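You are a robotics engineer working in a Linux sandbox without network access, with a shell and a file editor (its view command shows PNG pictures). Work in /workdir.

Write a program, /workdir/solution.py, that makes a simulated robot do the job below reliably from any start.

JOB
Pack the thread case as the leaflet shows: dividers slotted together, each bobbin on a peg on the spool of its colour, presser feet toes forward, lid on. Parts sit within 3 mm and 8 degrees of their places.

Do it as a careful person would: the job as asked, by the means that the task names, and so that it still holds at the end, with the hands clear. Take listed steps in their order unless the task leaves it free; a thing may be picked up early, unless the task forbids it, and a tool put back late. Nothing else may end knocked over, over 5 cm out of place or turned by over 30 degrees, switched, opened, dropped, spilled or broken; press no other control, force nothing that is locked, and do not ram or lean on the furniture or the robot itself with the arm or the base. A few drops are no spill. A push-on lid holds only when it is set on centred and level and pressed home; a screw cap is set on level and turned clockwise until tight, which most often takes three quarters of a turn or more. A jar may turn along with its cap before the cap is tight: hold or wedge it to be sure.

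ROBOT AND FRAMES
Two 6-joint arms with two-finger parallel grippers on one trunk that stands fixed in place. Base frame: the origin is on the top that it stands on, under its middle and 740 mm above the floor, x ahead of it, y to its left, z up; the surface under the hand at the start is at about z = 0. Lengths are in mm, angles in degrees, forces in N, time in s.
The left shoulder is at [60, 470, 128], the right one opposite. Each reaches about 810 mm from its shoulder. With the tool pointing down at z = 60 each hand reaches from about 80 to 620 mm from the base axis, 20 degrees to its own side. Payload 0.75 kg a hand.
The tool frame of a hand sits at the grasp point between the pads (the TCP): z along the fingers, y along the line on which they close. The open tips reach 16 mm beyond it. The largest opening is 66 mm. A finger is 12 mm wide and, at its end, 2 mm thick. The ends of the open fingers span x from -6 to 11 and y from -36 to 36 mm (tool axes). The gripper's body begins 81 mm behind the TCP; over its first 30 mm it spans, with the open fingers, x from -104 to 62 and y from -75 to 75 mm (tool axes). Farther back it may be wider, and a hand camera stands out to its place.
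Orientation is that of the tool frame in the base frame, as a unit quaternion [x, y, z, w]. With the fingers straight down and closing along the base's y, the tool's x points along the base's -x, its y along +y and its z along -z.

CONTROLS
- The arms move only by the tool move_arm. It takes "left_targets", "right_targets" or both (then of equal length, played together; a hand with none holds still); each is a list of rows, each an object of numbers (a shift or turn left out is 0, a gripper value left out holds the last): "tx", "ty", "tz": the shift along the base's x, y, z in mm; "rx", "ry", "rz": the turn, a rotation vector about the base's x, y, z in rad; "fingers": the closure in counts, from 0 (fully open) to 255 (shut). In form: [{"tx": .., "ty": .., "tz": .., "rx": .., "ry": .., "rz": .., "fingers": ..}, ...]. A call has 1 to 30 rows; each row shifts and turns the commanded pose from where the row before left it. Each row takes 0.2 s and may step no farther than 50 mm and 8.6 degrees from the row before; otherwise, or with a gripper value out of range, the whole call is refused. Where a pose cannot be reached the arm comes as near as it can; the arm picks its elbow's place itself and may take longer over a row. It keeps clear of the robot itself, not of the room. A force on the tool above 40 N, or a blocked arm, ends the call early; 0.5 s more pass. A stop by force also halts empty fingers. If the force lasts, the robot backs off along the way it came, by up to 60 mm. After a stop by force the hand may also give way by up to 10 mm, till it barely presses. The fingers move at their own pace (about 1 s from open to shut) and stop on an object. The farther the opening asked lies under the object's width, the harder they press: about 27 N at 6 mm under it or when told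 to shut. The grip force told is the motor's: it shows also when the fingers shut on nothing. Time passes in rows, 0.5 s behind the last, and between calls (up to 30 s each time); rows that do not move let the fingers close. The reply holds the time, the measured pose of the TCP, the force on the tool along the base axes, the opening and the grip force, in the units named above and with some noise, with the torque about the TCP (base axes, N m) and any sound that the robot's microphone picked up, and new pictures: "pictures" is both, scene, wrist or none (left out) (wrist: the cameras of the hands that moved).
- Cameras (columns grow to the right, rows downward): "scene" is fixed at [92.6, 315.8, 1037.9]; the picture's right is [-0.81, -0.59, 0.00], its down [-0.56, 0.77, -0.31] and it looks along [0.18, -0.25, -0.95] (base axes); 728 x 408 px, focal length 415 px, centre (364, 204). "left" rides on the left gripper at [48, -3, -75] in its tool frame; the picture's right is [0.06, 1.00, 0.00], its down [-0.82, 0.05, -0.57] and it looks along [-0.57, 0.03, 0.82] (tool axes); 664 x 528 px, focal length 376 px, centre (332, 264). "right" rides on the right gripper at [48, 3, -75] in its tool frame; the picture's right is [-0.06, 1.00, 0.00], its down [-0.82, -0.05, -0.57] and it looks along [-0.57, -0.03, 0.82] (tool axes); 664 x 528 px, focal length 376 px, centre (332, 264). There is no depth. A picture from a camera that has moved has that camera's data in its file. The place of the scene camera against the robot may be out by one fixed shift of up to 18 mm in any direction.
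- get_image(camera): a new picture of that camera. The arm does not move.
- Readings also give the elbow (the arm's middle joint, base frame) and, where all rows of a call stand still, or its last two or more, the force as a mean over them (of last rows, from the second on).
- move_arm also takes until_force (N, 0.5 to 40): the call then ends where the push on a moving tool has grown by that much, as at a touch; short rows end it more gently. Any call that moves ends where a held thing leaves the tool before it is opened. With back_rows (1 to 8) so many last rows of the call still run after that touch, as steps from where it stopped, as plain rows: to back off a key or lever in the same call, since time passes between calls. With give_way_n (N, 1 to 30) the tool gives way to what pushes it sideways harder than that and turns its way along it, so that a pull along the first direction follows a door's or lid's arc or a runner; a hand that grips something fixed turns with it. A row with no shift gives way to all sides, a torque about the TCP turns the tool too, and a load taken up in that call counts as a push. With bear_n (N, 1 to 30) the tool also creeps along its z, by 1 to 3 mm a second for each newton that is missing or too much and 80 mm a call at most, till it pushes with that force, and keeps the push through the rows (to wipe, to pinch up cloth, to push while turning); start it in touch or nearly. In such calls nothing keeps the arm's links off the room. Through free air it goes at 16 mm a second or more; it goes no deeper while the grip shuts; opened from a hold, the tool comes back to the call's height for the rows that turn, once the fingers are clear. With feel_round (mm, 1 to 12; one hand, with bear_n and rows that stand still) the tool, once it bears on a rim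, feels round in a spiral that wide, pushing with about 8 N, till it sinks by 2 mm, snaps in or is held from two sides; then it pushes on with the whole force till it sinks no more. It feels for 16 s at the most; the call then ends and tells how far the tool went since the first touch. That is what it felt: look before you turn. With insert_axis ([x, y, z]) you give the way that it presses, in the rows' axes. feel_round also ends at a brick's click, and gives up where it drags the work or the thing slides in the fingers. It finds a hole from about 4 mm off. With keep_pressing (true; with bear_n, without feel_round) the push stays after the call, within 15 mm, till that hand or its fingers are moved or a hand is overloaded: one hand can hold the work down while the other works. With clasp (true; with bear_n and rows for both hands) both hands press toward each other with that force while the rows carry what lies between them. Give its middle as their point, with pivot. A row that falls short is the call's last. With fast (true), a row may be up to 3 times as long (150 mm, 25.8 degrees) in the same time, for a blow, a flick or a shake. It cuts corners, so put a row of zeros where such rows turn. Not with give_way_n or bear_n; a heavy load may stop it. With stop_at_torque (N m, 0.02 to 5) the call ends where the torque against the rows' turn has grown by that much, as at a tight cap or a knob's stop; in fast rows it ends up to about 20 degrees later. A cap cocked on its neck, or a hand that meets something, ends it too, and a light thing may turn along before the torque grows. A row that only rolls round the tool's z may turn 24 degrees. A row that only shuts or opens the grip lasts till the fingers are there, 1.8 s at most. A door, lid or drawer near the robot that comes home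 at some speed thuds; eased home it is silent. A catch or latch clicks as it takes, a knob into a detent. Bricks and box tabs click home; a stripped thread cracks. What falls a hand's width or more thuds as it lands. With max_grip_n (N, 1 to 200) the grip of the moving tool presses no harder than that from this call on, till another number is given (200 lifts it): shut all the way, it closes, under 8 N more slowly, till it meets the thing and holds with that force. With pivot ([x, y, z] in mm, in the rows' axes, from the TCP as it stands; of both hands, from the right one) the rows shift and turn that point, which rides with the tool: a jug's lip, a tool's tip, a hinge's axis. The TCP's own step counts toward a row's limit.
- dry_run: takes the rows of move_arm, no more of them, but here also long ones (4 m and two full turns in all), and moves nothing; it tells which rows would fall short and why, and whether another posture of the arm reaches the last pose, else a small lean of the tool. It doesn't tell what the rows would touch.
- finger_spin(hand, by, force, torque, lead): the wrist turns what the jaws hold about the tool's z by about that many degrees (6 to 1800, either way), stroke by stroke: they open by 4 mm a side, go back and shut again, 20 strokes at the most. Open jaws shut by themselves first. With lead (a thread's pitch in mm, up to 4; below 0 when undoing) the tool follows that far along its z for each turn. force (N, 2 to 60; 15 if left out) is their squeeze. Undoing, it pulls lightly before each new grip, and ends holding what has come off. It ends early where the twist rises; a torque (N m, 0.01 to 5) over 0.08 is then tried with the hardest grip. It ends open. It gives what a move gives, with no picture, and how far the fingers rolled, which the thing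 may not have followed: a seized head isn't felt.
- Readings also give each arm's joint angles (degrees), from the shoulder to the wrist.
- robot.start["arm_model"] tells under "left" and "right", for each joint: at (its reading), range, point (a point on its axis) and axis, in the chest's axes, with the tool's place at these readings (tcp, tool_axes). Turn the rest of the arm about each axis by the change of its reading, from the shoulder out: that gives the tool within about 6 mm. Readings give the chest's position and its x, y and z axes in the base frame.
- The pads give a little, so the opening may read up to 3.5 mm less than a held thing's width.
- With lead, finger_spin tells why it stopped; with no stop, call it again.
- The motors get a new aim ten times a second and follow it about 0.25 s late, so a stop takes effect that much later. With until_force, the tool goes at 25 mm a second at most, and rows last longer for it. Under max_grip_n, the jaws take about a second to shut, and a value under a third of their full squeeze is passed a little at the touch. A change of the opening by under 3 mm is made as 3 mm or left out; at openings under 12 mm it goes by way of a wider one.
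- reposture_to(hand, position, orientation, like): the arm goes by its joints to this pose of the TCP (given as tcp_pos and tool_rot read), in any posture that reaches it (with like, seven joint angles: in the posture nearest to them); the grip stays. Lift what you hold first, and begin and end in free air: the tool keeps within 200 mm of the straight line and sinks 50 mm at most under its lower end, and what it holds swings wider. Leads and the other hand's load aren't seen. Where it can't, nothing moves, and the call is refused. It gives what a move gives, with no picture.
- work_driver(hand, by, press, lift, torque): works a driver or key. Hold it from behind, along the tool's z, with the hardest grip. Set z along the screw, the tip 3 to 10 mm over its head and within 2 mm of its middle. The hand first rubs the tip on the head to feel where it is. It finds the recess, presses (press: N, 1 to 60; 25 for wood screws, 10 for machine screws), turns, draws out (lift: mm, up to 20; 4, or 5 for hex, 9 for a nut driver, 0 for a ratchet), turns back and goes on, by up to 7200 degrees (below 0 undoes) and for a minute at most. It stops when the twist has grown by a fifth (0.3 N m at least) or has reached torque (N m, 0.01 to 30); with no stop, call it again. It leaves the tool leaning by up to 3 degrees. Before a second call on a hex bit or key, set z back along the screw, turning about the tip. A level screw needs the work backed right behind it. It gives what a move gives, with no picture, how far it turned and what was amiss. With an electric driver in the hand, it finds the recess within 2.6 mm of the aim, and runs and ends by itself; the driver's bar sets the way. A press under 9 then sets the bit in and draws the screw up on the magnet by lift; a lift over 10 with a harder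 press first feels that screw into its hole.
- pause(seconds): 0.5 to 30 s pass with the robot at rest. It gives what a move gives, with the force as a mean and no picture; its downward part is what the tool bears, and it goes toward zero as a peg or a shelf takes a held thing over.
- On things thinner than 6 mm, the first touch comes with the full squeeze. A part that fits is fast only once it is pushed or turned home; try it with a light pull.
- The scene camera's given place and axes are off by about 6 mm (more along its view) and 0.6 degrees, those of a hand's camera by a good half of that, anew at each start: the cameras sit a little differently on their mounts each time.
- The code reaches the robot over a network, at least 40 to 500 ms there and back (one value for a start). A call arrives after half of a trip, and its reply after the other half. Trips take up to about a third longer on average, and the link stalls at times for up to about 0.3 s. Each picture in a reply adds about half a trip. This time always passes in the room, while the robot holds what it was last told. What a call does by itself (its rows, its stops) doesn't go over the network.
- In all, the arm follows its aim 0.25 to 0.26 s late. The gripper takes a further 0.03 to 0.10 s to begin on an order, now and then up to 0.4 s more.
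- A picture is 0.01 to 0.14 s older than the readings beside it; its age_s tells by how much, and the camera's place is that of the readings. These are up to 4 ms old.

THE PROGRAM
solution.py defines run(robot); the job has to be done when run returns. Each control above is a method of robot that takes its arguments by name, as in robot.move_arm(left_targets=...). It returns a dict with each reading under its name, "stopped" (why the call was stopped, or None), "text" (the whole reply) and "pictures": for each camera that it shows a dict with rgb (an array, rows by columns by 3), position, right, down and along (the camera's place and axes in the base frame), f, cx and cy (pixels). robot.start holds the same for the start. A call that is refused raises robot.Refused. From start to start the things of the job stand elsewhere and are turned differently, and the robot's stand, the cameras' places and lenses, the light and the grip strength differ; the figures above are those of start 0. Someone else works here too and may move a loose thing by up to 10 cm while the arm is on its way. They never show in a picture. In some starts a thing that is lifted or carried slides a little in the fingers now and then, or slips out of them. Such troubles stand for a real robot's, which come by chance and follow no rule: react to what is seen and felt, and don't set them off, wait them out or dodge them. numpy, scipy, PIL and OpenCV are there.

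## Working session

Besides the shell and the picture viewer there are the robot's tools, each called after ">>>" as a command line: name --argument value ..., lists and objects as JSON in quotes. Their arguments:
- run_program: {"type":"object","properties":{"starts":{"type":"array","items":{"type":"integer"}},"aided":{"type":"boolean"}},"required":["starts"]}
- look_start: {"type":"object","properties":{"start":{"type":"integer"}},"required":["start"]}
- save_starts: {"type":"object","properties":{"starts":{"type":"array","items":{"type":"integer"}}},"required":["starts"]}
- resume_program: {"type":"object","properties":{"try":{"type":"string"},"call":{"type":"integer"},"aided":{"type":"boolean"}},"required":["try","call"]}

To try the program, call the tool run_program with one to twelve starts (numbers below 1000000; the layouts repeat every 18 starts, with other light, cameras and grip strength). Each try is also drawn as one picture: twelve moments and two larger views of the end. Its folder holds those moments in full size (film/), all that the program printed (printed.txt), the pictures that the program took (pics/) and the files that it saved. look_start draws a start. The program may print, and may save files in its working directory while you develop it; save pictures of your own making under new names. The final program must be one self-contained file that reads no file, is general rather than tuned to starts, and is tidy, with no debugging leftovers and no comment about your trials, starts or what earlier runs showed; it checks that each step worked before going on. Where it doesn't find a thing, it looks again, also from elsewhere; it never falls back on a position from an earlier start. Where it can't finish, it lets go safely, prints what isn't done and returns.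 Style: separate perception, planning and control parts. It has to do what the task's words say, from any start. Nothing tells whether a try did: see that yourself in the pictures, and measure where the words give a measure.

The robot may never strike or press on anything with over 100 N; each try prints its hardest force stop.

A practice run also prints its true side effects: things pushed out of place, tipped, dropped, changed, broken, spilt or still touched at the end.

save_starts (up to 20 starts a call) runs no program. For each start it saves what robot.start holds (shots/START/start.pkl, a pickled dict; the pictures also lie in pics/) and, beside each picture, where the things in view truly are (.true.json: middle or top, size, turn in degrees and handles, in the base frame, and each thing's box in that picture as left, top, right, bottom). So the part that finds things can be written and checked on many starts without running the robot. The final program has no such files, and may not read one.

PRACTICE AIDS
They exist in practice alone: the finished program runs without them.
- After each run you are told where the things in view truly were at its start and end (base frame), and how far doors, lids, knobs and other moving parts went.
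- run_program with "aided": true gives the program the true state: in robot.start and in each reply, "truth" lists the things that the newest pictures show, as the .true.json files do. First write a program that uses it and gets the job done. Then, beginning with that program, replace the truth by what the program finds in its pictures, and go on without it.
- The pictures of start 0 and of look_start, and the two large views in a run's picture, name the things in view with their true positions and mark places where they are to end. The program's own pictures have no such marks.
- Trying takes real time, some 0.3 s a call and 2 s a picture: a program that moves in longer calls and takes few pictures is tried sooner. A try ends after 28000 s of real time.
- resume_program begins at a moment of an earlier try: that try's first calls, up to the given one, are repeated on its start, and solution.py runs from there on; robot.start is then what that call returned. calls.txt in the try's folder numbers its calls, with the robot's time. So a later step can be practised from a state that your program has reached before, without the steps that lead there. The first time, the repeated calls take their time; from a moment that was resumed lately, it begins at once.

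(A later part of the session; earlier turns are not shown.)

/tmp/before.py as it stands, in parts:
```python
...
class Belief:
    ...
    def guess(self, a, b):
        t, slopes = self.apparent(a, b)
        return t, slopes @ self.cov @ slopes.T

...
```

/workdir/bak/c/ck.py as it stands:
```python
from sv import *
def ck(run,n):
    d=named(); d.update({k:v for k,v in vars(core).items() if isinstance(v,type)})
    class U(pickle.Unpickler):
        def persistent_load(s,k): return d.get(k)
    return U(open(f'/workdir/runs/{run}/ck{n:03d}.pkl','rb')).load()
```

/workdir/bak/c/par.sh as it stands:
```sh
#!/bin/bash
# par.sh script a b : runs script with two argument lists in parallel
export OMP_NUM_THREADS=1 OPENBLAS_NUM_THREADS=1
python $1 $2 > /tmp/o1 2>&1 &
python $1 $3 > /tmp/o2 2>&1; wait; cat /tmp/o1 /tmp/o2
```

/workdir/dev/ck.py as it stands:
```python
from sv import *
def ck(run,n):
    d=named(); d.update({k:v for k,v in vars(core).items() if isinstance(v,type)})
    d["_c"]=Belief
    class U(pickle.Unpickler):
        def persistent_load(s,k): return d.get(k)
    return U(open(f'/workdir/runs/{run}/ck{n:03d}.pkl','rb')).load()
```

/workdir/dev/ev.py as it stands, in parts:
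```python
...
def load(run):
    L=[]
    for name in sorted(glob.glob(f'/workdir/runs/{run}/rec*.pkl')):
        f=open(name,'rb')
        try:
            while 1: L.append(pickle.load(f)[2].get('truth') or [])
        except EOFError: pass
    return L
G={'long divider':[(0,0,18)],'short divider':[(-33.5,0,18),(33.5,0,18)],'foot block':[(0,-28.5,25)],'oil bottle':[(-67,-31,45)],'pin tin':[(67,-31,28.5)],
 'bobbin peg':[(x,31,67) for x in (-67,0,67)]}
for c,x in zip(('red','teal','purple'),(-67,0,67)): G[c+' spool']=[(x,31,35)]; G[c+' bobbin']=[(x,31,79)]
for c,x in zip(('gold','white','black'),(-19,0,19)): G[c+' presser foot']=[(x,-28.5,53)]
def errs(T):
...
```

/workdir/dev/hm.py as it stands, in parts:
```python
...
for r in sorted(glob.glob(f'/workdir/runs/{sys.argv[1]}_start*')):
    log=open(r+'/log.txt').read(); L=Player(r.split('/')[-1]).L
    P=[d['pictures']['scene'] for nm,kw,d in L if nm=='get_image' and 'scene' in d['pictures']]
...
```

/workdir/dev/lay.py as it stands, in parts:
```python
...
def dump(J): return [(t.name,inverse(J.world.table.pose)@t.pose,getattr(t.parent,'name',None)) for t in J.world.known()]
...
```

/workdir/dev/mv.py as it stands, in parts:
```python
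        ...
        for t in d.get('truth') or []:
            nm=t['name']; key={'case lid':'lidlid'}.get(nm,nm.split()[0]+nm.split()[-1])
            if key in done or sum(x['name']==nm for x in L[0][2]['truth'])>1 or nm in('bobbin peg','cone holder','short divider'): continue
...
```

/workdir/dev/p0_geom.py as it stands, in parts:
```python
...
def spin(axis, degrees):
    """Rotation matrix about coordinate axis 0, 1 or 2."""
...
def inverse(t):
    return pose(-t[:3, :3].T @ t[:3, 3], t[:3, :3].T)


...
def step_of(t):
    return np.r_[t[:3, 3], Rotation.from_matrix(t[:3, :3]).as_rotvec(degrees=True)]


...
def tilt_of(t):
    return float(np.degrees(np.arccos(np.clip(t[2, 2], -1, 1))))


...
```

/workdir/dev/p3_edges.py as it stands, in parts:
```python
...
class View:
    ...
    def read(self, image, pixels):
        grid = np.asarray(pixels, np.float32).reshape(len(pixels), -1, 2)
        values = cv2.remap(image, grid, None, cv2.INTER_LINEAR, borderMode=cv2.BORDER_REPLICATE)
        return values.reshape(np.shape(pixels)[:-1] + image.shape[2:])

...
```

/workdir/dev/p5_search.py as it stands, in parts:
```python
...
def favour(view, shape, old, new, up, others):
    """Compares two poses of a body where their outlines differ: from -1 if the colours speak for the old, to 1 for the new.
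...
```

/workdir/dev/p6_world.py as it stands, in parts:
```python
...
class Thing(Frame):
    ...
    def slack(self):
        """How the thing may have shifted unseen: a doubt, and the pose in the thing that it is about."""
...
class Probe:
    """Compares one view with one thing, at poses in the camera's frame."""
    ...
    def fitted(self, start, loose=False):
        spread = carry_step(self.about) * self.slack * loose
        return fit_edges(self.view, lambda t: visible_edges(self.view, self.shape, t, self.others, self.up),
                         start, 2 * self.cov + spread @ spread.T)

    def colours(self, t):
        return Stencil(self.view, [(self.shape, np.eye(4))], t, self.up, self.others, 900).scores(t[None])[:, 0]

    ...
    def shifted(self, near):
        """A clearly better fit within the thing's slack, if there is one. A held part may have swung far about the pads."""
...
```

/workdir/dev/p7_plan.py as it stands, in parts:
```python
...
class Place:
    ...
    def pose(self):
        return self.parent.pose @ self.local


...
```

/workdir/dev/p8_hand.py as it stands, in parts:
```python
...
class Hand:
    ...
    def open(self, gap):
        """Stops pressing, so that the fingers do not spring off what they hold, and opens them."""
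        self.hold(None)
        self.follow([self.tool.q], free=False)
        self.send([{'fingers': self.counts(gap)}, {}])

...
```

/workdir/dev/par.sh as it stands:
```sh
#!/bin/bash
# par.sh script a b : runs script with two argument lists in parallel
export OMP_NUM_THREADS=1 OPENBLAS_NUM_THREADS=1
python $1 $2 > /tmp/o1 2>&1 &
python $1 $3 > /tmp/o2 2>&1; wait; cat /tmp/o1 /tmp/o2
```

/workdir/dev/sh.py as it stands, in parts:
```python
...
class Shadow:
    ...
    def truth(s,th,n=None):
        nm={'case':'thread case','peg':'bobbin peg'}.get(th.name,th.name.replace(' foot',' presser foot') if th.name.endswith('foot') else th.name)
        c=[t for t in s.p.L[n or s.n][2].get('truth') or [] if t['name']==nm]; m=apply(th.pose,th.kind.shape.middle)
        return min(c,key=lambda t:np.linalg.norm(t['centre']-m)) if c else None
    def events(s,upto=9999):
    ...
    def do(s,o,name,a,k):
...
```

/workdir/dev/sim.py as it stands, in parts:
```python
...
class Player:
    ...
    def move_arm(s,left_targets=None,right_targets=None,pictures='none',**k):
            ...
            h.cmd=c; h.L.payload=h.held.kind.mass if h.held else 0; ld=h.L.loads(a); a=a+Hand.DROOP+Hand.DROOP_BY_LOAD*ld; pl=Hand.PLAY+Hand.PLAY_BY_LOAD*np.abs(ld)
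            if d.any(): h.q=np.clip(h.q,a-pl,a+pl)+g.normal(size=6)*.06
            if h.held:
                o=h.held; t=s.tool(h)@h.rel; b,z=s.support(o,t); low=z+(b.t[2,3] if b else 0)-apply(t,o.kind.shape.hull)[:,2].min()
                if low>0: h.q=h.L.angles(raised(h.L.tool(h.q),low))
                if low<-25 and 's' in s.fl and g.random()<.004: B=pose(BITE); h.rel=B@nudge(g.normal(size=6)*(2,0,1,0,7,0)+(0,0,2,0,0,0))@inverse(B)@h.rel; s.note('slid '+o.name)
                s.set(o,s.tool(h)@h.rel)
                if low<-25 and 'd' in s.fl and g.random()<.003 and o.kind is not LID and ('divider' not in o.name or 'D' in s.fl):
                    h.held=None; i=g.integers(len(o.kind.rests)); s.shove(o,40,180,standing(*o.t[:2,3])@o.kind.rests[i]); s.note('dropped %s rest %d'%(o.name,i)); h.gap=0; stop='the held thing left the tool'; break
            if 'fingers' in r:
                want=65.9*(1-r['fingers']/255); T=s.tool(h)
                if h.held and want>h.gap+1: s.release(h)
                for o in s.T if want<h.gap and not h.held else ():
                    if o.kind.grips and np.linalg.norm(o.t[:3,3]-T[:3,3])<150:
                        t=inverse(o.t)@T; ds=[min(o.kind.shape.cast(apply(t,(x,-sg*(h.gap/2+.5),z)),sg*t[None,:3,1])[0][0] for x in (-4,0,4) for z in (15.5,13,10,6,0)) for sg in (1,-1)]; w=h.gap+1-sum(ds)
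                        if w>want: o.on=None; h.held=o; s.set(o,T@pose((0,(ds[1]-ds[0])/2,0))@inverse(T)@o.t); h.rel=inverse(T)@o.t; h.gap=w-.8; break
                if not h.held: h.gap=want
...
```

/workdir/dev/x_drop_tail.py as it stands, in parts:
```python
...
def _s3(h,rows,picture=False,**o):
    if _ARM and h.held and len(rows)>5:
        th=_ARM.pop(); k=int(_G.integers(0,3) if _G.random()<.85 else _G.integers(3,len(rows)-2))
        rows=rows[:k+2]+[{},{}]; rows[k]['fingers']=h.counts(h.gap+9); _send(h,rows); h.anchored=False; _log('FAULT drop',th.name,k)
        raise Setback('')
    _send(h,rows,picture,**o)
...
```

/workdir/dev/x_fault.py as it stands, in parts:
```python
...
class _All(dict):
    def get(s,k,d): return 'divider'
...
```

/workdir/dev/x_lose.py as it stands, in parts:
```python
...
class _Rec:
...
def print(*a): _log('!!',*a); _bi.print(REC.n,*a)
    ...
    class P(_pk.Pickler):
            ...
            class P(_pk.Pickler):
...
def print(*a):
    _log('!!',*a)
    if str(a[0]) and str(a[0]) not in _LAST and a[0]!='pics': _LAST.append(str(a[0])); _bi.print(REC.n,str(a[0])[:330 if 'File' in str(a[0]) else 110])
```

View /workdir/v/a.png

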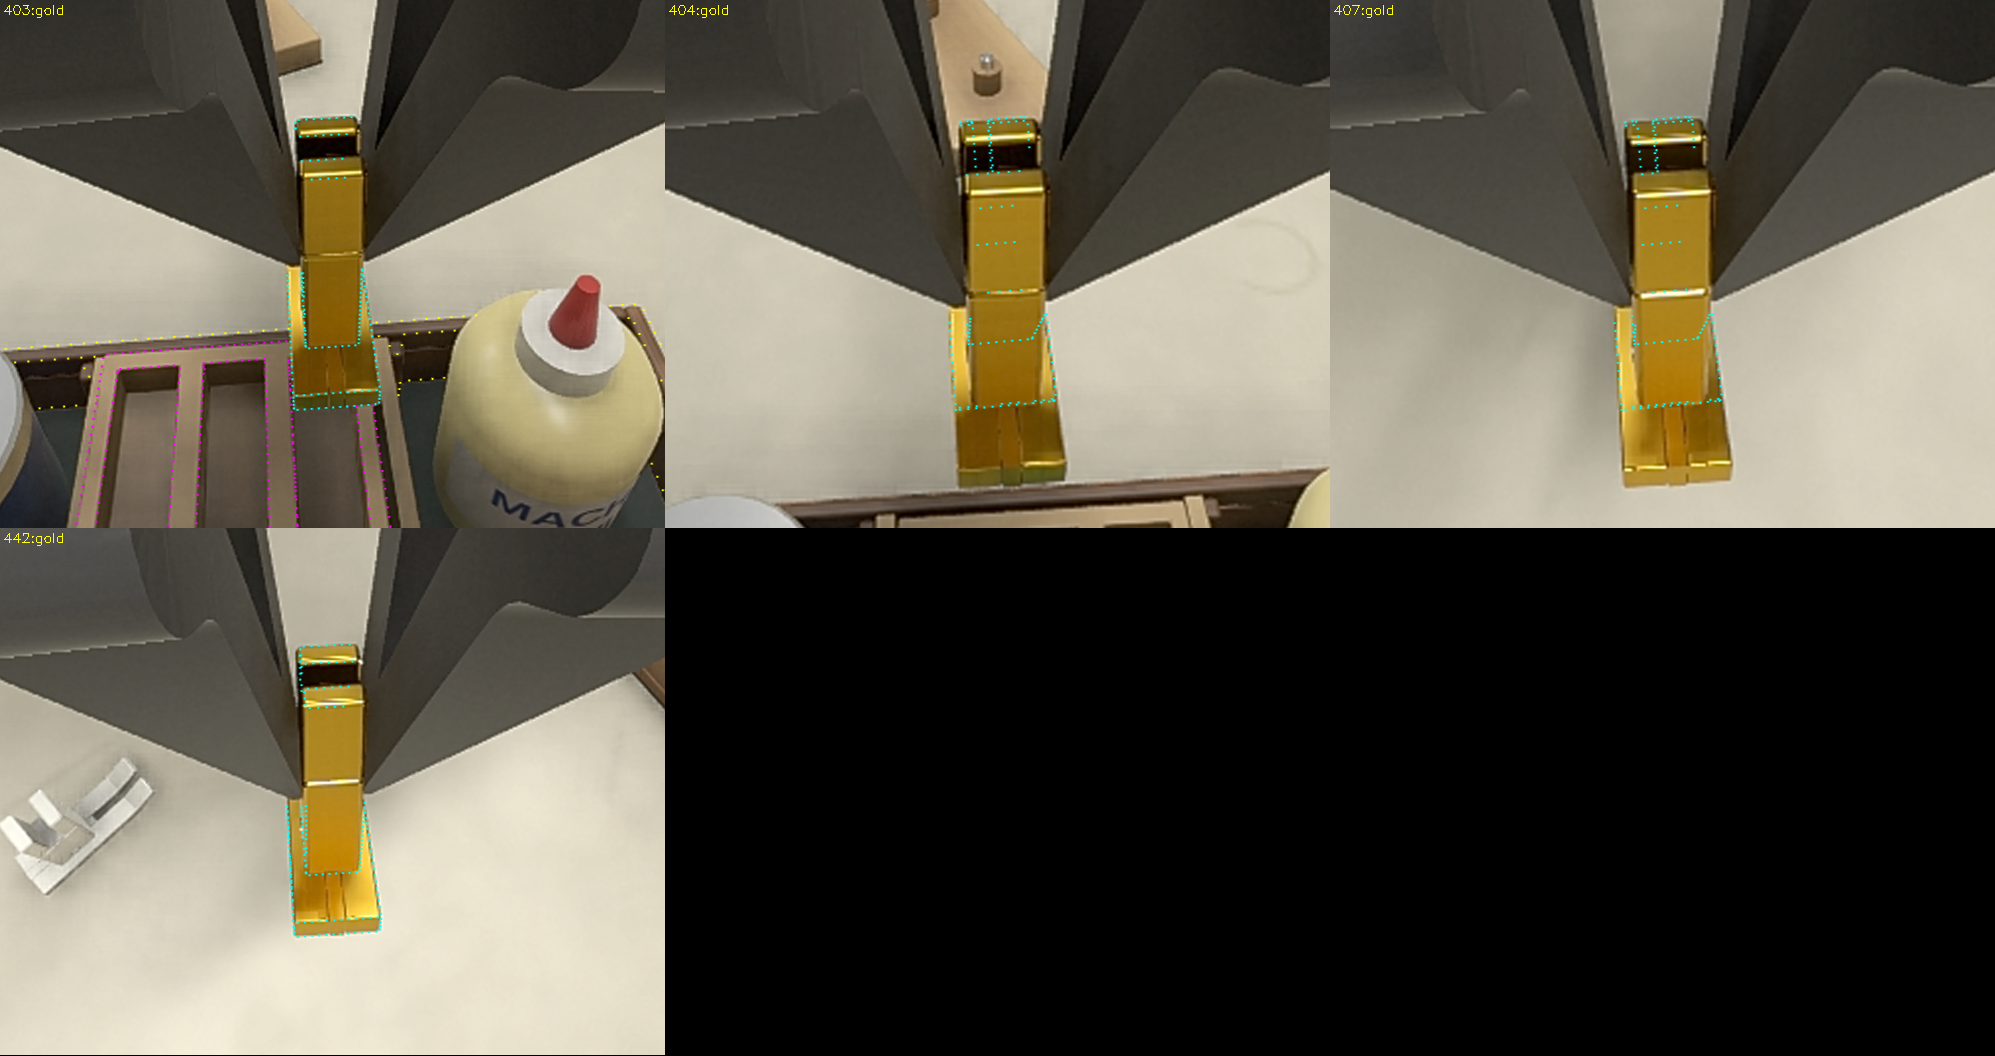

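```bash
cd /workdir/dev; cat > fs.py <<'E'
# fs.py GLOB.. : slide alarms against the true tilt
from ev import *
import re
for g in sys.argv[1].split(','):
  for r in sorted(glob.glob(f'/workdir/runs/{g}_start*')):
    try: lines=open(r+'/log.txt').read().splitlines()
    except FileNotFoundError: continue
    L=None; held=None
    for i,l in enumerate(lines):
        m=re.match(r'\d+ PICK (.*?) (left|right) .*grip (.*) to',l)
        if m: name,grip=m[1],m[3]
        if ' picked ' in l: held=name; first=True
        if ' opening ' in l or 'left the tool' in l or 'FAULT drop' in l: held=None
        m=held and re.match(r'(\d+) +m %s (\w+) (.*)'%held,l)
        if m and first:
            first=False
            L=L or load(r.split('/')[-1]); nm={'peg':'bobbin peg'}.get(held,held.replace(' foot',' presser foot') if held.endswith('foot') else held)
            if int(m[1])>=len(L): continue
            T=[t for t in L[int(m[1])] if t['name']==nm]; t=max(T,key=lambda t:t['centre'][2]) if T else {}
            if m[2]=='False' or t.get('tilt',0)>6: print(r.split('/')[-1][1:].replace('_start',':'),m[1],held,m[2],'tilt',t.get('tilt'),m[3].split('[')[0],grip.split(']')[1],flush=True)
E
./par.sh fs.py 029,030,036 037,038,040 | sed 's/0\././g'; grep -n "def favour" -A32 p5_search.py; grep -n "support" p3_edges.py
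```

```text
29:126 229 purple bobbin False tilt 0 .21 .09 w32 SHIFT .26/68>.21/173   0 lean 22
29:126 422 gold foot False tilt 1 .56 .28 w22 SHIFT .54/117>.56/115   90 lean 0
29:128 260 foot block False tilt 1 .42 .43 w39 SHIFT .19/320>.42/320   90 lean 15
29:129 420 white foot False tilt 2 .34 .53 w19 SHIFT .32/260>.34/272   0 lean 8
29:135 423 black foot False tilt None .40 .21 w9 SHIFT .30/171>.40/153   0 lean 15
30:127 79 short divider True tilt 7 .27 .37 w9   0 lean 0
30:127 355 gold foot False tilt 0 .53 .40 w22 SHIFT .46/285>.53/294   0 lean 0
30:130 260 teal bobbin False tilt 0 .37 .24 w30 SHIFT .21/158>.37/94   0 lean 0
30:130 370 gold foot False tilt 2 .56 .26 w27 SHIFT .45/206>.56/209   90 lean 0
30:130 409 black foot False tilt None .35 .39 w25 SHIFT .26/245>.35/300   0 lean 0
30:132 369 white foot False tilt 1 .32 .49 w13 SHIFT .31/214>.32/221   0 lean 8
30:137 29 long divider True tilt 14 .18 .01 w5   0 lean 30
30:140 145 peg True tilt 66 .20 .25 w33   0 lean 7
30:143 362 black foot False tilt 2 .45 .49 w29 SHIFT .34/146>.45/149   90 lean 8
36:187 461 gold foot False tilt 1 .56 -.01 w21 SHIFT .28/137>.56/113   90 lean 15
36:187 547 black foot False tilt 3 .37 .48 w25 SHIFT .32/166>.37/162   90 lean 49
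36:189 256 purple bobbin True tilt 180 .23 .37 w33   0 lean 15
36:189 459 lid False tilt None .62 .10 w4 SHIFT .51/78>.62/78   0 lean 22
36:192 233 peg False tilt 1 .36 -.04 w32 SHIFT .30/129>.36/118   0 lean 0
36:195 208 peg False tilt 0 .24 .37 w33 SHIFT .22/123>.24/118   0 lean 0
36:196 184 peg True tilt 65 .35 .24 w34   0 lean 28
36:197 210 peg False tilt 1 .29 .33 w34 SHIFT .28/132>.29/163   0 lean 23
36:197 430 gold foot False tilt 9 .59 .32 w27 SHIFT .34/245>.59/198   90 lean 0
37:201 161 white foot True tilt 93 .21 .26 w36   0 lean 4
38:209 137 white foot True tilt 94 .44 .51 w14   0 lean 4
38:211 71 gold foot True tilt 93 .53 .34 w15   0 lean 5
38:211 142 white foot True tilt 33 .32 .51 w32   90 lean 37
38:212 103 peg True tilt 65 .25 .30 w35   0 lean 7
38:212 249 red bobbin True tilt 179 .40 .64 w32   0 lean 37
38:212 291 teal bobbin False tilt 177 .35 .23 w35 SHIFT .15/166>.35/161   0 lean 40
38:212 329 purple bobbin False tilt 43 .27 .34 w33 SHIFT .24/109>.27/128   0 lean 45
38:214 89 gold foot False tilt 1 .69 .26 w5 SHIFT .71/75>.69/119   0 lean 23
38:215 147 white foot True tilt 93 .46 .50 w15   0 lean 4
40:216 91 short divider True tilt 17 .46 .47 w8   0 lean 0
40:217 300 peg False tilt 1 .31 .40 w32 SHIFT .15/123>.31/117   0 lean 0
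40:220 218 peg False tilt 3 .36 .29 w34 SHIFT .23/127>.36/96   0 lean 0
40:220 401 white foot False tilt 0 .44 .43 w17 SHIFT .36/254>.44/236   0 lean 0
40:220 419 black foot False tilt None .30 .31 w23 SHIFT .25/273>.30/278   0 lean 0
40:223 403 gold foot False tilt 1 .57 .05 w19 SHIFT .29/154>.57/132   90 lean 15
40:223 435 gold foot False tilt 1 .57 .11 w17 SHIFT .35/143>.57/146   90 lean 15
40:5037 469 black foot True tilt 97 .43 .56 w19   90 lean 11
108:def favour(view, shape, old, new, up, others):
109-    """Compares two poses of a body where their outlines differ: from -1 if the colours speak for the old, to 1 for the new.
110-
111-    Gives None if they look the same.
112-    """
113-    corners = view.project(np.vstack([apply(t, shape.hull) for t in (old, new)]))
114-    low, high = np.maximum(corners.min(0), 0), np.minimum(corners.max(0), view.free.shape[::-1])
115-    step = max(np.sqrt(abs(np.prod(high - low)) / 20000), 1.2)
116-    grid = np.stack(np.meshgrid(*(np.arange(a, max(a, b) + step, step) for a, b in zip(low, high))), -1)
117-    rays = view.rays(grid.reshape(-1, 2))
118-    casts = [cast_all([(shape, t)], rays) for t in (old, new)]
119-    masks = [np.isfinite(depth).reshape(grid.shape[:2]) for depth, _, _ in casts]
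120-    votes = []
121-    for (depth, normal, colour), own, other, sign in zip(casts, masks, masks[::-1], (-1, 1)):
122-        only = (own & ~ndimage.binary_dilation(other)).ravel() & view.shows(100 * rays)
123-        if only.any():
124-            behind, facing, backdrop = cast_all(others, rays[only])
125-            tones = view.tones(rays[only])
126-            vote = likeness(tones, shaded(colour, normal, up)[only]) \
127-                - np.maximum(likeness(tones, shaded(backdrop, facing, up)), 0.25)
128-            votes += list(sign * vote[behind > depth[only] - 1])
129-    return np.mean(votes) if len(votes) >= 12 else None
130-
131-
132-def uncovered(view, bodies):
133-    """The free part of a view in which none of the bodies (shape, pose in the camera) shows."""
134-    covered = np.zeros_like(view.free)
135-    for shape, t in bodies:
136-        for solid in shape.solids:
137-            seen = apply(t, solid)
138-            if (seen[:, 2] > 20).sum() > 2:
139-                cv2.fillConvexPoly(covered, cv2.convexHull(view.project(seen[seen[:, 2] > 20]).astype(np.int32)), 1)
140-    return view.free * (1 - cv2.dilate(covered, np.ones((9, 9), np.uint8)))
167:        self.support = (match + 0.02) * count ** 0.6
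```

```bash
cd /workdir/dev; cat > fs.py <<'E'
# fs.py GLOB.. : adopted slides against the true tilt
from ev import *
import re
for g in sys.argv[1].split(','):
  for r in sorted(glob.glob(f'/workdir/runs/{g}_start*')):
    try: lines=open(r+'/log.txt').read().splitlines()
    except FileNotFoundError: continue
    L=None; held=None
    for i,l in enumerate(lines):
        m=re.match(r'\d+ PICK (.*?) (left|right) .*grip (.*) to',l)
        if m: name,grip=m[1],m[3]
        if ' picked ' in l: held=name
        if ' opening ' in l or 'left the tool' in l or 'FAULT drop' in l or 'put off' in l: held=None
        m=held and re.match(r'(\d+) +m %s (True) (.*SHIFT.*)'%held,l)
        if m:
            L=L or load(r.split('/')[-1]); nm={'peg':'bobbin peg','lid':'case lid'}.get(held,held.replace(' foot',' presser foot') if held.endswith('foot') else held)
            if int(m[1])+1>=len(L): continue
            def tl(n): T=[t for t in L[n] if t['name']==nm]; return max(T,key=lambda t:t['centre'][2]).get('tilt') if T else None
            print(r.split('/')[-1][1:].replace('_start',':'),m[1],held,'tilt',tl(int(m[1])-1),'>',tl(int(m[1])+1),m[3],flush=True)
E
./par.sh fs.py 022,023,024,029,030 036,037,038,040 | sed 's/\b0\././g'; cat sh.py; grep -n "def likeness" -B14 -A22 p5_search.py
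```

```text
22:73 411 lid tilt None > None .51 .30 w4 SHIFT .45/107>.51/112 [2.8 -.3 -5.7 -.2 -1.1 -.1]
22:84 426 lid tilt None > None .69 .33 w4 SHIFT .30/108>.69/95 [.9 -.1 -8.6 -.1 -.2 -.0]
22:86 322 pin tin tilt None > None .57 .07 w33 SHIFT .39/259>.57/256 [.9 .3 -1.0 -.1 -4.0 -.0]
22:86 404 lid tilt None > None .68 .27 w4 SHIFT .49/90>.68/89 [-.1 -.1 -4.7 -.1 .0 -.0]
22:88 93 red spool tilt 1 > 0 .35 .56 w36 SHIFT .18/320>.35/320 [-.4 .1 -5.7 .1 -1.1 -.0]
22:88 359 gold foot tilt 2 > 1 .70 .20 w4 SHIFT .72/59>.70/94 [-.1 .0 3.6 -.3 .9 .3]
23:105 392 black foot tilt None > None .40 .39 w17 SHIFT .30/311>.40/312 [.7 -.1 1.0 .0 -1.9 -.8]
23:98 302 purple bobbin tilt 1 > 1 .26 .32 w32 SHIFT .07/171>.26/178 [-.7 -.7 -2.1 -.4 .5 .0]
24:109 383 black foot tilt None > None .31 -.04 w19 SHIFT .24/266>.31/271 [1.9 -.2 -4.6 -.6 -5.1 -.6]
24:120 428 black foot tilt None > None .41 .44 w20 SHIFT .22/286>.41/274 [1.4 -.5 .6 -1.0 -2.7 .2]
24:122 306 pin tin tilt None > None .51 .29 w34 SHIFT .46/269>.51/273 [-1.3 -.3 -.1 -.9 2.3 -.1]
29:126 346 gold foot tilt 2 > 1 .73 .26 w5 SHIFT .80/58>.73/81 [-.1 -.0 .3 -.0 1.5 -.1]
29:126 423 gold foot tilt 1 > 14 .65 .21 w20 SHIFT .55/111>.65/132 [.0 -2.2 -1.5 -13.7 -.8 .2]
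29:128 261 foot block tilt 1 > 1 .40 .61 w39 SHIFT .21/320>.40/320 [-.1 .5 -6.0 1.5 .1 -.1]
29:129 421 white foot tilt 2 > 1 .37 .48 w20 SHIFT .27/294>.37/286 [-1.9 -.1 -6.3 .2 3.0 .1]
30:127 356 gold foot tilt 0 > 1 .48 .37 w23 SHIFT .38/281>.48/274 [-.1 -.2 -3.7 -.6 -.9 -.6]
30:130 261 teal bobbin tilt 0 > 16 .33 .23 w29 SHIFT .20/162>.33/92 [.3 -.1 1.6 1.2 -16.3 -.0]
30:130 371 gold foot tilt 2 > 1 .58 .20 w27 SHIFT .44/205>.58/199 [.0 1.1 -6.8 2.0 -.7 .0]
30:130 410 black foot tilt None > None .39 .23 w20 SHIFT .29/271>.39/268 [.6 -.2 -1.2 -.7 -.7 .1]
30:132 370 white foot tilt 1 > 0 .28 .47 w13 SHIFT .27/216>.28/224 [-.2 -.1 1.4 -.2 -.2 -.3]
30:142 333 gold foot tilt 2 > 1 .71 .08 w4 SHIFT .72/59>.71/91 [-.2 .3 1.5 .3 1.8 .4]
30:143 363 black foot tilt 2 > 1 .43 .51 w29 SHIFT .34/144>.43/146 [-.1 .3 -7.1 3.0 -.1 -.1]
36:187 462 gold foot tilt 1 > 1 .55 .03 w21 SHIFT .27/137>.55/115 [.1 -11.6 5.0 -24.7 -.9 .5]
36:187 466 gold foot tilt 25 > 1 .43 .34 w28 SHIFT .50/102>.43/139 [-.0 12.3 .2 24.6 .2 -.6]
36:197 211 peg tilt 1 > 87 .37 .41 w33 SHIFT .30/128>.37/140 [-5.8 .4 -.3 .4 1.5 -.0]
36:197 431 gold foot tilt 9 > 1 .60 .23 w27 SHIFT .34/196>.60/194 [.0 2.4 -13.1 9.9 -.7 -.0]
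37:201 316 black foot tilt None > None .38 .83 w11 SHIFT .34/166>.38/164 [-.7 .1 -1.1 .1 .7 -.1]
37:205 134 white foot tilt 2 > 8 .24 .51 w33 SHIFT .21/207>.24/217 [-.0 .4 .9 6.0 -.2 .6]
38:212 59 teal spool tilt 1 > 1 .37 .29 w34 SHIFT .21/320>.37/320 [-.2 .0 -2.3 .0 .2 .0]
38:212 292 teal bobbin tilt 177 > 180 .33 .28 w35 SHIFT .17/175>.33/171 [3.6 1.0 -6.7 -.2 1.0 .0]
38:212 330 purple bobbin tilt 43 > 1 .24 .33 w32 SHIFT .17/117>.24/127 [4.0 .1 .5 1.7 -43.1 .0]
38:214 155 black foot tilt 0 > 3 .43 .50 w10 SHIFT .26/171>.43/146 [-.1 -.0 -2.6 .0 -3.7 -.7]
40:216 216 purple spool tilt 2 > 0 .38 .49 w36 SHIFT .18/320>.38/320 [-1.0 -.3 -2.8 -.4 2.3 -.0]
40:217 221 peg tilt 1 > 24 .33 -.14 w31 SHIFT .28/121>.33/111 [4.5 -4.5 4.4 -18.0 -17.8 .5]
40:220 420 black foot tilt None > None .30 .19 w23 SHIFT .26/265>.30/271 [.3 -.2 -4.6 -.9 -.2 -.0]
40:221 318 peg tilt 0 > 3 .34 .29 w31 SHIFT .24/145>.34/192 [-4.1 -.2 1.7 -.4 3.2 .0]
40:221 595 gold foot tilt 3 > 1 .66 .30 w15 SHIFT .42/185>.66/212 [1.9 -.8 -2.7 -1.4 -2.6 -.5]
40:222 526 lid tilt None > None .44 .12 w3 SHIFT .18/95>.44/97 [-15.7 -.4 1.4 -.3 11.3 -.2]
40:222 531 lid tilt None > None .49 .20 w4 SHIFT .16/97>.49/85 [-16.5 -.5 1.7 -.4 12.2 -.2]
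40:223 404 gold foot tilt 1 > 0 .53 .11 w18 SHIFT .34/153>.53/134 [.2 -8.8 7.1 -29.4 .2 1.4]
40:223 436 gold foot tilt 1 > 1 .54 .11 w15 SHIFT .32/149>.54/153 [.8 -10.0 6.2 -29.1 -1.4 3.4]
40:223 442 gold foot tilt 29 > 1 .49 .35 w24 SHIFT .51/142>.49/171 [.0 11.2 -.0 28.4 .1 -3.1]
40:224 545 lid tilt None > None .66 .26 w4 SHIFT .24/107>.66/105 [13.0 -.0 1.3 .0 -9.3 -.1]
40:224 575 lid tilt None > None .66 .44 w4 SHIFT .34/106>.66/108 [-4.8 -.4 -.2 -.3 3.6 -.0]
40:226 149 teal spool tilt 5 > 1 .30 .47 w35 SHIFT .11/320>.30/320 [1.3 -2.5 2.1 -3.7 -3.5 -.0]
40:228 226 peg tilt 16 > 0 .28 .20 w32 SHIFT .23/118>.28/135 [-6.5 .8 3.3 2.0 16.1 -.1]
# shadow replay: the recorded perception events of a run, through the present code
from ck import *
def things(J): return [J.case,J.lid,J.leaflet,J.block,*J.cans,*J.dividers,*J.pegs,*J.spools,*J.bobbins,*J.feet,*J.holders,J.world.table,J.world,J.handler,J.world.belief,*J.hands,J.world.things[0],J]
def f1(v): return '['+' '.join('%.1f'%x for x in v).replace('-0.0','0').replace('0.0','0')+']'
class Shadow:
    def __init__(s,run,first=None):
        s.run=run; cks=[int(f[-7:-4]) for f in sorted(glob.glob(f'/workdir/runs/{run}/ck*.pkl'))]
        s.n=s.first=max([c for c in cks if c<=(first or 0)] or cks[:1]); s.J=ck(run,s.first); s.W=s.J.world; s.p=Player(run); s.views={}; s.T=things(s.J)
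    def truth(s,th,n=None):
        nm={'case':'thread case','peg':'bobbin peg'}.get(th.name,th.name.replace(' foot',' presser foot') if th.name.endswith('foot') else th.name)
        c=[t for t in s.p.L[n or s.n][2].get('truth') or [] if t['name']==nm]; m=apply(th.pose,th.kind.shape.middle)
        return min(c,key=lambda t:np.linalg.norm(t['centre']-m)) if c else None
    def events(s,upto=9999):
        f=open(f'/workdir/runs/{s.run}/events.pkl','rb')
        class U(pickle.Unpickler):
            def persistent_load(u,k): return s.views.get(k[1]) if isinstance(k,tuple) else Place if k=='Place' else s.T[k]
        while 1:
            try: n,o,name,a,k,lost,places=U(f).load()
            except EOFError: return
            if n>upto: return
            if n<=s.first: continue
            s.n=n
            for t,l,p in zip(s.T,lost,places): t.lost=l; t.place=p
            yield o,name,a,k
    def do(s,o,name,a,k):
        if name=='read': a=(s.p.get(s.n),)
        if name=='hand_view': a[0].picture=s.p.get(s.n)['pictures'][a[0].side]
        if name=='overhead_view': a=(s.p.get(s.n)['pictures']['scene'],)
        try: r=getattr(o,name)(*a,**k)
        except Setback as e: r=e
        if name.endswith('_view'): s.views={n:v for n,v in s.views.items() if n>s.n-25}; s.views[s.n]=s.view=r
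        return r
1-
2-
3-# ============================================================================
4-# Perception: finding a shape by its colours
5-# ============================================================================
6-
7-PLAIN = tone_of(TABLE)
8-AREA = (-40, 740), (-620, 640)
9-BALANCE_GRID = 12
10-SPOKES = np.array([(0, 0, 0), (0.7, 0, 0), (-0.7, 0, 0), (0, 0.7, 0), (0, -0.7, 0)])
11-
12-
13:def likeness(seen, expected):
14-    """Near 1 where a log colour can be the expected surface in some light, near 0 where it cannot."""
15-    off, tint = seen - expected, expected - expected.mean(-1, keepdims=True)
16-    light, rich = off.mean(-1), np.linalg.norm(tint, axis=-1)
17-    along = (off * tint).sum(-1) / (rich + 1e-6)
18-    across = np.maximum((off ** 2).sum(-1) - 3 * light ** 2 - along ** 2, 0)
19-    dim = np.maximum(PLAIN.mean() - expected.mean(-1), 0)
20-    misfit = ((light / (0.25 + 0.15 * dim + 0.15 * rich)) ** 2 + (along / (0.04 + 0.05 * dim + 0.3 * rich)) ** 2
21-              + across / (0.03 + 0.05 * dim + 0.12 * rich) ** 2)
22-    return 1 / (1 + misfit / 4) ** 2
23-
24-
25-def balance(view, bodies, up, pixels):
26-    """Takes out exposure, colour cast and uneven light, going by the most common difference from the model."""
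27-    _, normal, colour = cast_all(bodies, view.rays(pixels))
28-    off = tone_of(view.read(view.rgb, pixels)) - shaded(colour, normal, up)
29-    trust, cast = (colour.mean(1) / 150) ** 2, np.zeros(3)
30-    for width in (0.4, 0.3, 0.2, 0.15, 0.12, 0.1):
31-        weight = trust * np.exp(-((off - cast) ** 2).sum(1) / (2 * width ** 2))
32-        cast = weight @ off / (weight.sum() + 1)
33-    off -= cast
34-    weight = ~normal.any(1) * np.exp(-(off.mean(1) / 0.25) ** 2 - (off.std(1) / 0.04) ** 2)
35-    field = np.zeros((*view.free[::BALANCE_GRID, ::BALANCE_GRID].shape, 4), np.float32)
```

```bash
cd /workdir/dev; cat /tmp/o1 /tmp/o2 | grep -v "^2[234]:" > /tmp/shifts.txt; cat > fs2.py <<'E'
from sh import *
import re
rows=open('/tmp/shifts.txt').read().splitlines()[int(sys.argv[1])::2]
G=Probe.shifted.__globals__; OUT=[]
def spy(P,near,f=Probe.shifted):
    r=f(P,near)
    if isinstance(P.thing.parent,Tool):
        if r:
            d=step_of(inverse(P.about)@inverse(P.guess)@r.pose@P.about)
            OUT.append('vote %.2f sup %.2f col %.2f>%.2f'%(favour(P.view,P.shape,near.pose,r.pose,P.up,P.others),3*np.log(r.support/near.support),P.colours(near.pose)[0],P.colours(r.pose)[0])+' x%.0f z%.0f r%.0f'%(d[0],d[2],d[4]))
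        else: OUT.append('none')
    return r
Probe.shifted=spy
for l in rows:
    m=re.match(r'(\d+):(\d+) (\d+) (.*) tilt (\w+ > \w+)',l); run='0%s_start%s'%(m[1],m[2]); n=int(m[3])
    try:
        s=Shadow(run,n-1)
        for e in s.events(n):
            if s.n<n: OUT.clear()
            s.do(*e)
        print(m[1],m[2],n,m[4],m[5],OUT[-1:] and OUT[-1],flush=True)
    except Exception as e: print(l[:20],'ERR',str(e)[:40])
E
./par.sh fs2.py 0 1 | sort -n | sed 's/\b0\././g'; ./lg 040_start228 203 232 "BRING|settle|true-est|opening" | cut -c1-110
```

```text
29 126 346 gold foot 2 > 1 vote .10 sup .32 col .16>.26 x-0 z-0 r1
29 126 423 gold foot 1 > 14 vote .10 sup .78 col .25>.21 x2 z3 r-14
29 128 261 foot block 1 > 1 vote .29 sup 1.84 col .45>.61 x2 z6 r-1
29 129 421 white foot 2 > 1 vote .53 sup .87 col .36>.48 x0 z6 r3
30 127 356 gold foot 0 > 1 vote .46 sup .67 col .35>.37 x0 z4 r-1
30 130 261 teal bobbin 0 > 16 vote .53 sup .43 col .24>.23 x0 z-1 r-16
30 130 371 gold foot 2 > 1 vote .63 sup .77 col .15>.20 x-1 z7 r-2
30 130 410 black foot None > None vote .80 sup .80 col .11>.23 x-0 z1 r-1
30 132 370 white foot 1 > 0 vote .42 sup .14 col .45>.47 x0 z-1 r-0
30 142 333 gold foot 2 > 1 vote .16 sup .73 col .04>.08 x0 z-2 r2
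30 143 363 black foot 2 > 1 vote .51 sup .71 col .21>.51 x-0 z7 r3
36 187 462 gold foot 1 > 1 vote -.21 sup 1.71 col .26>.03 x-1 z-0 r-25
36 187 466 gold foot 25 > 1 vote .16 sup .15 col .13>.34 x1 z-0 r24
36 197 211 peg 1 > 87 vote -.01 sup .80 col .38>.41 x2 z-5 r2
36 197 431 gold foot 9 > 1 vote .51 sup 1.65 col -.06>.23 x1 z13 r-10
37 201 316 black foot None > None vote .81 sup .33 col .71>.82 x-1 z1 r1
37 205 134 white foot 2 > 8 vote -.06 sup .41 col .32>.51 x0 z-3 r-6
38 212 292 teal bobbin 177 > 180 vote .61 sup 1.76 col .12>.28 x-3 z7 r-1
38 212 330 purple bobbin 43 > 1 vote .28 sup .91 col .28>.34 x1 z1 r43
38 212 59 teal spool 1 > 1 vote .73 sup 1.56 col .24>.29 x0 z2 r0
38 214 155 black foot 0 > 3 vote -.14 sup 1.07 col .56>.50 x1 z3 r-4
40 216 216 purple spool 2 > 0 vote .42 sup 2.18 col .41>.49 x1 z3 r-2
40 217 221 peg 1 > 24 vote .25 sup .37 col -.14>-.14 x3 z-3 r-25
40 220 420 black foot None > None vote .51 sup .40 col -.00>.19 x-0 z5 r-0
40 221 318 peg 0 > 3 vote .04 sup 1.44 col .20>.29 x-0 z-3 r3
40 221 595 gold foot 3 > 1 vote .42 sup 1.56 col -.16>.30 x0 z3 r2
40 222 526 lid None > None vote .27 sup 2.56 col .15>.12 x1 z0 r-11
40 222 531 lid None > None vote .09 sup 2.93 col -.06>.11 x1 z0 r-12
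40 223 404 gold foot 1 > 0 vote -.01 sup 1.07 col .19>.11 x2 z-3 r-29
40 223 436 gold foot 1 > 1 none
40 223 442 gold foot 29 > 1 none
40 224 545 lid None > None vote .09 sup 2.86 col .03>.24 x-0 z-0 r9
40 224 575 lid None > None vote .10 sup 1.98 col .42>.41 x0 z0 r-4
40 226 149 teal spool 5 > 1 vote .29 sup 2.41 col .36>.46 x1 z-2 r-4
40 228 226 peg 16 > 0 vote -.19 sup 1.56 col -.15>-.10 x-1 z-2 r18
206 m case .52 .69 w1 [.2 .2 .1 .1 0 0]
206 m purple spool .42 .58 w36 [-.8 -1.0 .4 -.3 .2 .2]
206 put off [.4 1.0 .2 .3 .2]
207 PICK peg left cost .9 [287.7 104.2 1.7] grip [0 0 23.7] 0 lean 0 to red spool
208 m peg .51 .83 w40 [.1 .4 .1 .1 0 0]
209 m peg .43 .68 w40 [-.1 -.4 .2 .1 0 0]
212 g miss [.1 .6 -.6] F [.4 .2 -6.1]
212 picked gap 19.7 [.8 0 -.9 0 -.2 0]
212 FAULT shift case 61 -8 -0 peg
212 !! the peg cannot be set down as it is held
214 g miss [0 .5 -.4] F [-1.4 -.7 -5.2]
214 FAULT shift case 25 13 0 peg
214 !! the peg cannot be set down as it is held
216 g miss [-.2 .6 -.3] F [.8 1.3 -5.5]
217 m peg .17 .27 w33 [-.8 .1 -.3 .2 2.1 0]
218 !! the left hand did not get where it was sent
221 g miss [.8 -1.0 -3.2] F [-.6 .3 -5.0]
221 !! the peg cannot be set down as it is held
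223 g miss [1.0 -.7 -3.3] F [.7 -.1 -5.7]
223 !! the peg cannot be set down as it is held
225 m peg False .26 .24 w32 SHIFT .19/118>.26/132 
226 m peg .28 .20 w32 SHIFT .23/118>.28/135 [-6.5 .8 3.3 2.0 16.1 -.1]
227 m peg .38 .20 w32 [.1 0 0 0 -.1 0]
228 m peg .49 .15 w33 [0 0 0 -.1 -.2 0]
230 g miss [.3 -2.0 5.1] F [-.4 -.1 7.9]
```

```bash
cd /workdir/dev; cat > fs3.py <<'E'
from sh import *
OUT=[]; K=int(sys.argv[1])
def spy(P,near,f=Probe.shifted):
    if isinstance(P.thing.parent,Tool):
        c=[]; m0=P.colours(near.pose)[0]
        for sw in np.multiply((0,-1.2,1.2,-2.4,2.4),P.slack[4]):
            r=P.fitted(P.guess@P.about@pose(rotation=spin(1,sw))@inverse(P.about),True)
            v=r and favour(P.view,P.shape,near.pose,r.pose,P.up,P.others)
            if r and v is not None: c.append((v,3*np.log(r.support/near.support),P.colours(r.pose)[0]-m0,*step_of(inverse(P.about)@inverse(P.guess)@r.pose@P.about)[[0,2,4]]))
        OUT.append((run,s.n,P.thing.name,(s.truth(P.thing) or {}).get('tilt'),tilt_of(P.thing.pose),np.array(c)))
    return f(P,near)
Probe.shifted=spy
for r in sorted(glob.glob('/workdir/runs/040_*')+glob.glob('/workdir/runs/030_*'))[K::2]:
    run=r.split('/')[-1]; cks=[int(f[-7:-4]) for f in sorted(glob.glob(r+'/ck*.pkl'))]
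    for a,b in zip(cks[3:],cks[4:]+[9999]):
        try:
            s=Shadow(run,a)
            for e in s.events(b): s.do(*e)
        except Exception as e: print(run,a,'ERR',str(e)[:40],flush=True)
    pickle.dump(OUT,open(f'/tmp/cand{K}.pkl','wb'))
E
timeout 570 ./par.sh fs3.py 0 1 | tail -5; ls -la /tmp/cand*; pgrep -f fs3.py
```

```text
-rw-r--r-- 1 agent agent 28068 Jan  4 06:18 /tmp/cand0.pkl
-rw-r--r-- 1 agent agent 24573 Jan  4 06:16 /tmp/cand1.pkl
```

```bash
cd /workdir/dev; X="BRING|settle|true-est|opening|g miss"; ./lg 040_start224 540 580 "$X" | cut -c1-110; echo; ./lg 040_start217 524 540 "$X" | cut -c1-110; echo; ./lg 040_start218 322 334 "$X" | cut -c1-110;  echo; ./lg 040_start218 385 404 "$X" | cut -c1-110
```

```text
542 picked gap 15.6 [.3 0 .5 0 .2 0]
542 FAULT shift case -14 16 -0 lid
543 m lid .65 .41 w4 [.2 0 .5 0 0 0]
543 m case .30 03 w1 SHIFT .13/216>.30/235 [-8.4 -13.2 .6 0 .2 0]
544 m lid False .62 .31 w4 SHIFT .22/107>.62/106 
544 m case .28 08 w0 [1.2 -.2 -.4 .1 -.1 0]
545 m lid .66 .26 w4 SHIFT .24/107>.66/105 [13.0 0 1.3 0 -9.3 -.1]
546 m lid .65 .34 w4 [0 0 0 0 0 0]
546 m case False .34 08 w0 FAR 
546 !! the case is not where it was
548 m case .43 .26 w1 [1.1 .8 -.6 .4 -.1 .4]
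548 find case 1 .51 [(.51, 294, -7, 0)]
549 find case 1 00 [(.54, 294, -4, 0)]
549 find case 1 00 []
550 find case 2 00 []
551 find case 3 00 []
553 find case 4 00 []
557 find case 8 00 []
562 find case 12 00 []
566 find case 15 00 []
570 find case 18 00 []
570 !! the case is not to be found
572 m case .36 .21 w4 [2.0 -1.8 -.3 -.7 -.2 -.3]
572 find case 1 .46 [(.46, 295, -4, 0)]
573 m case .38 .17 w4 [-.9 -.9 -.6 -.7 -.2 -.3]
573 find case 1 .52 [(.52, 295, -6, 0)]
574 m lid False .64 .43 w4 SHIFT .35/106>.64/108 
575 m lid .66 .44 w4 SHIFT .34/106>.66/108 [-4.8 -.4 -.2 -.3 3.6 0]
576 m lid .68 .47 w4 [0 0 0 0 0 0]
577 m lid .69 .52 w4 [0 0 0 0 0 0]

524 m case .39 .20 w1 [-.4 -.1 .3 0 0 -.1]
524 m foot block .30 .47 w18 [.2 0 -.2 0 0 .1]
524 m white foot .45 .14 w37 [.2 .2 0 0 -.1 .3]
524 put off [.2 .7 0 .1 .3]
525 PICK black foot right cost .5 [413.5 -48.5 -1.4] grip [0 5.4 20.0] 0 lean 0 to foot block
526 m black foot .37 .35 w40 [-.1 -.8 .2 -.1 -.3 -.2]
527 m black foot .28 .27 w40 [0 .2 .3 0 -.3 -.3]
530 picked gap 10.2 [-.4 0 .9 0 0 0]
531 m black foot .31 .36 w17 [.9 .3 -.7 .4 -2.0 -.5]
531 m case .46 .23 w0 [.1 -.4 -.2 -.1 0 0]
531 m foot block .26 .45 w11 [-.2 0 -.1 0 0 0]
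532 m black foot .31 .42 w17 [0 -.1 0 -.2 -.1 .1]
532 m case .39 00 w0 [.3 2.3 .4 .3 -.1 0]
532 m foot block False .26 00 w8 SHIFT .16/244>.26/232 
532 !! the foot block is not where it was
535 m case .34 .16 w6 [.3 -1.1 .9 0 .2 .7]
535 find case 1 .60 [(.6, 216, -27, 0)]
536 m case .42 .32 w8 [.5 -.1 -1.0 -.5 .1 0]
536 find case 1 .74 [(.74, 216, -28, 0)]
537 find foot block 1 .69 [(.69, 217, -56, 0), (.67, 217, -56, 0), (.65, 217, -56, 0)]
538 find foot block 1 .61 [(.61, 216, -57, 0), (.59, 217, -57, 0), (.55, 217, -58, 0)]
539 m black foot .35 .26 w17 [.1 0 -.2 0 .1 .1]
539 m case .49 .20 w0 [-.7 -.8 -.4 0 .2 .1]
539 m foot block .25 .54 w13 [.1 .9 .1 -.1 0 .1]
540 m black foot .32 .41 w17 [0 0 .1 0 0 .1]
540 m case .38 08 w0 [.3 2.2 .8 .3 -.1 0]
540 m foot block .30 .52 w6 SHIFT .21/245>.30/244 [-.5 -1.8 -.8 -.1 -.2 0]

322 m bobbin strip .79 .84 w4 [-.4 -.1 -.7 -.1 .1 .1]
322 m purple bobbin .36 .50 w40 [0 -.2 .9 0 -.1 -.1]
325 picked gap 23.9 [-.4 .1 -.4 0 -.2 0]
325 FAULT shift case -81 17 -0 purple bobbin
326 m purple bobbin .22 .18 w32 [-.6 .2 .2 .1 .3 0]
326 m case .29 .30 w1 SHIFT .22/205>.29/227 [2.9 -16.8 .6 -.2 -.1 -.1]
326 m purple spool False .12 -.18 w22 SHIFT 09/286>.12/281 
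326 !! the purple spool is not where it was
328 m case .42 .58 w7 [1.1 .2 .3 .1 .4 1.0]
328 find case 1 .83 [(.83, 289, -9, 0)]
329 m case .42 .63 w19 [.6 .9 -.8 -.5 0 .4]
329 find case 1 .89 [(.89, 288, -10, 0)]
330 find purple spool 1 .80 [(.8, 317, -81, 0)]
331 find purple spool 1 .94 [(.94, 316, -80, 0)]
332 m purple bobbin .25 .31 w32 [-.3 0 .3 0 -.1 0]
332 m case .43 .37 w0 [-.4 1.1 -.8 .1 .2 -.1]
332 m purple spool .34 .49 w13 [-.9 -.1 .6 .4 -.1 .2]
332 m peg .57 .64 w39 [0 -.2 .2 0 .1 0]
333 m purple bobbin .24 .35 w32 [-.1 0 .1 0 0 0]
333 m case .42 .32 w0 [-.3 -.2 -.6 -.1 .1 0]
333 m purple spool .34 .44 w17 [0 .2 .3 .1 -.1 .1]
333 m peg .44 .53 w37 [0 0 0 0 0 0]

385 m oil bottle .36 .11 w36 [-.1 -.1 0 -.1 0 0]
385 m case .32 .24 w0 [-.1 -.6 -.2 0 0 .1]
390 m oil bottle .39 04 w36 [-.1 -.1 -.1 -.1 0 0]
390 m case .35 .27 w0 [0 -.1 -.1 0 0 .1]
394 m case .42 .33 w0 [-.4 .1 .1 0 0 0]
394 m oil bottle .44 .58 w40 [.8 .4 0 -.1 0 0]
394 put off [.7 -.3 -.1 .1 0]
395 PICK pin tin right cost .4 [264.7 -241.2 -.6] grip [0 0 32.0] 0 lean 7 to case
396 m pin tin .58 07 w40 [1.3 -.5 -.7 -.5 -.1 0]
397 m pin tin False .16 -.91 w40 SHIFT 06/258>.16/256 
397 !! the pin tin is not where it was
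401 find pin tin 1 1.07 [(1.07, 263, -177, 0)]
402 find pin tin 1 .84 [(.84, 263, -177, 0)]
402 PICK pin tin right cost .4 [263.7 -176.7 -.4] grip [0 0 32.0] 0 lean 7 to case
403 m pin tin .58 07 w40 [.1 -.3 -.3 .1 -.2 0]
404 m pin tin .51 -.15 w40 [.1 .4 .2 0 -.1 .1]
```

```bash
cd /workdir/dev; ./par.sh fs3.py 0 1 | tail -5; ls -la /tmp/cand*
```

```text
Still running in the background as job /tmp/bash_jobs.1000/334720d49c01 (pid 12218).
```

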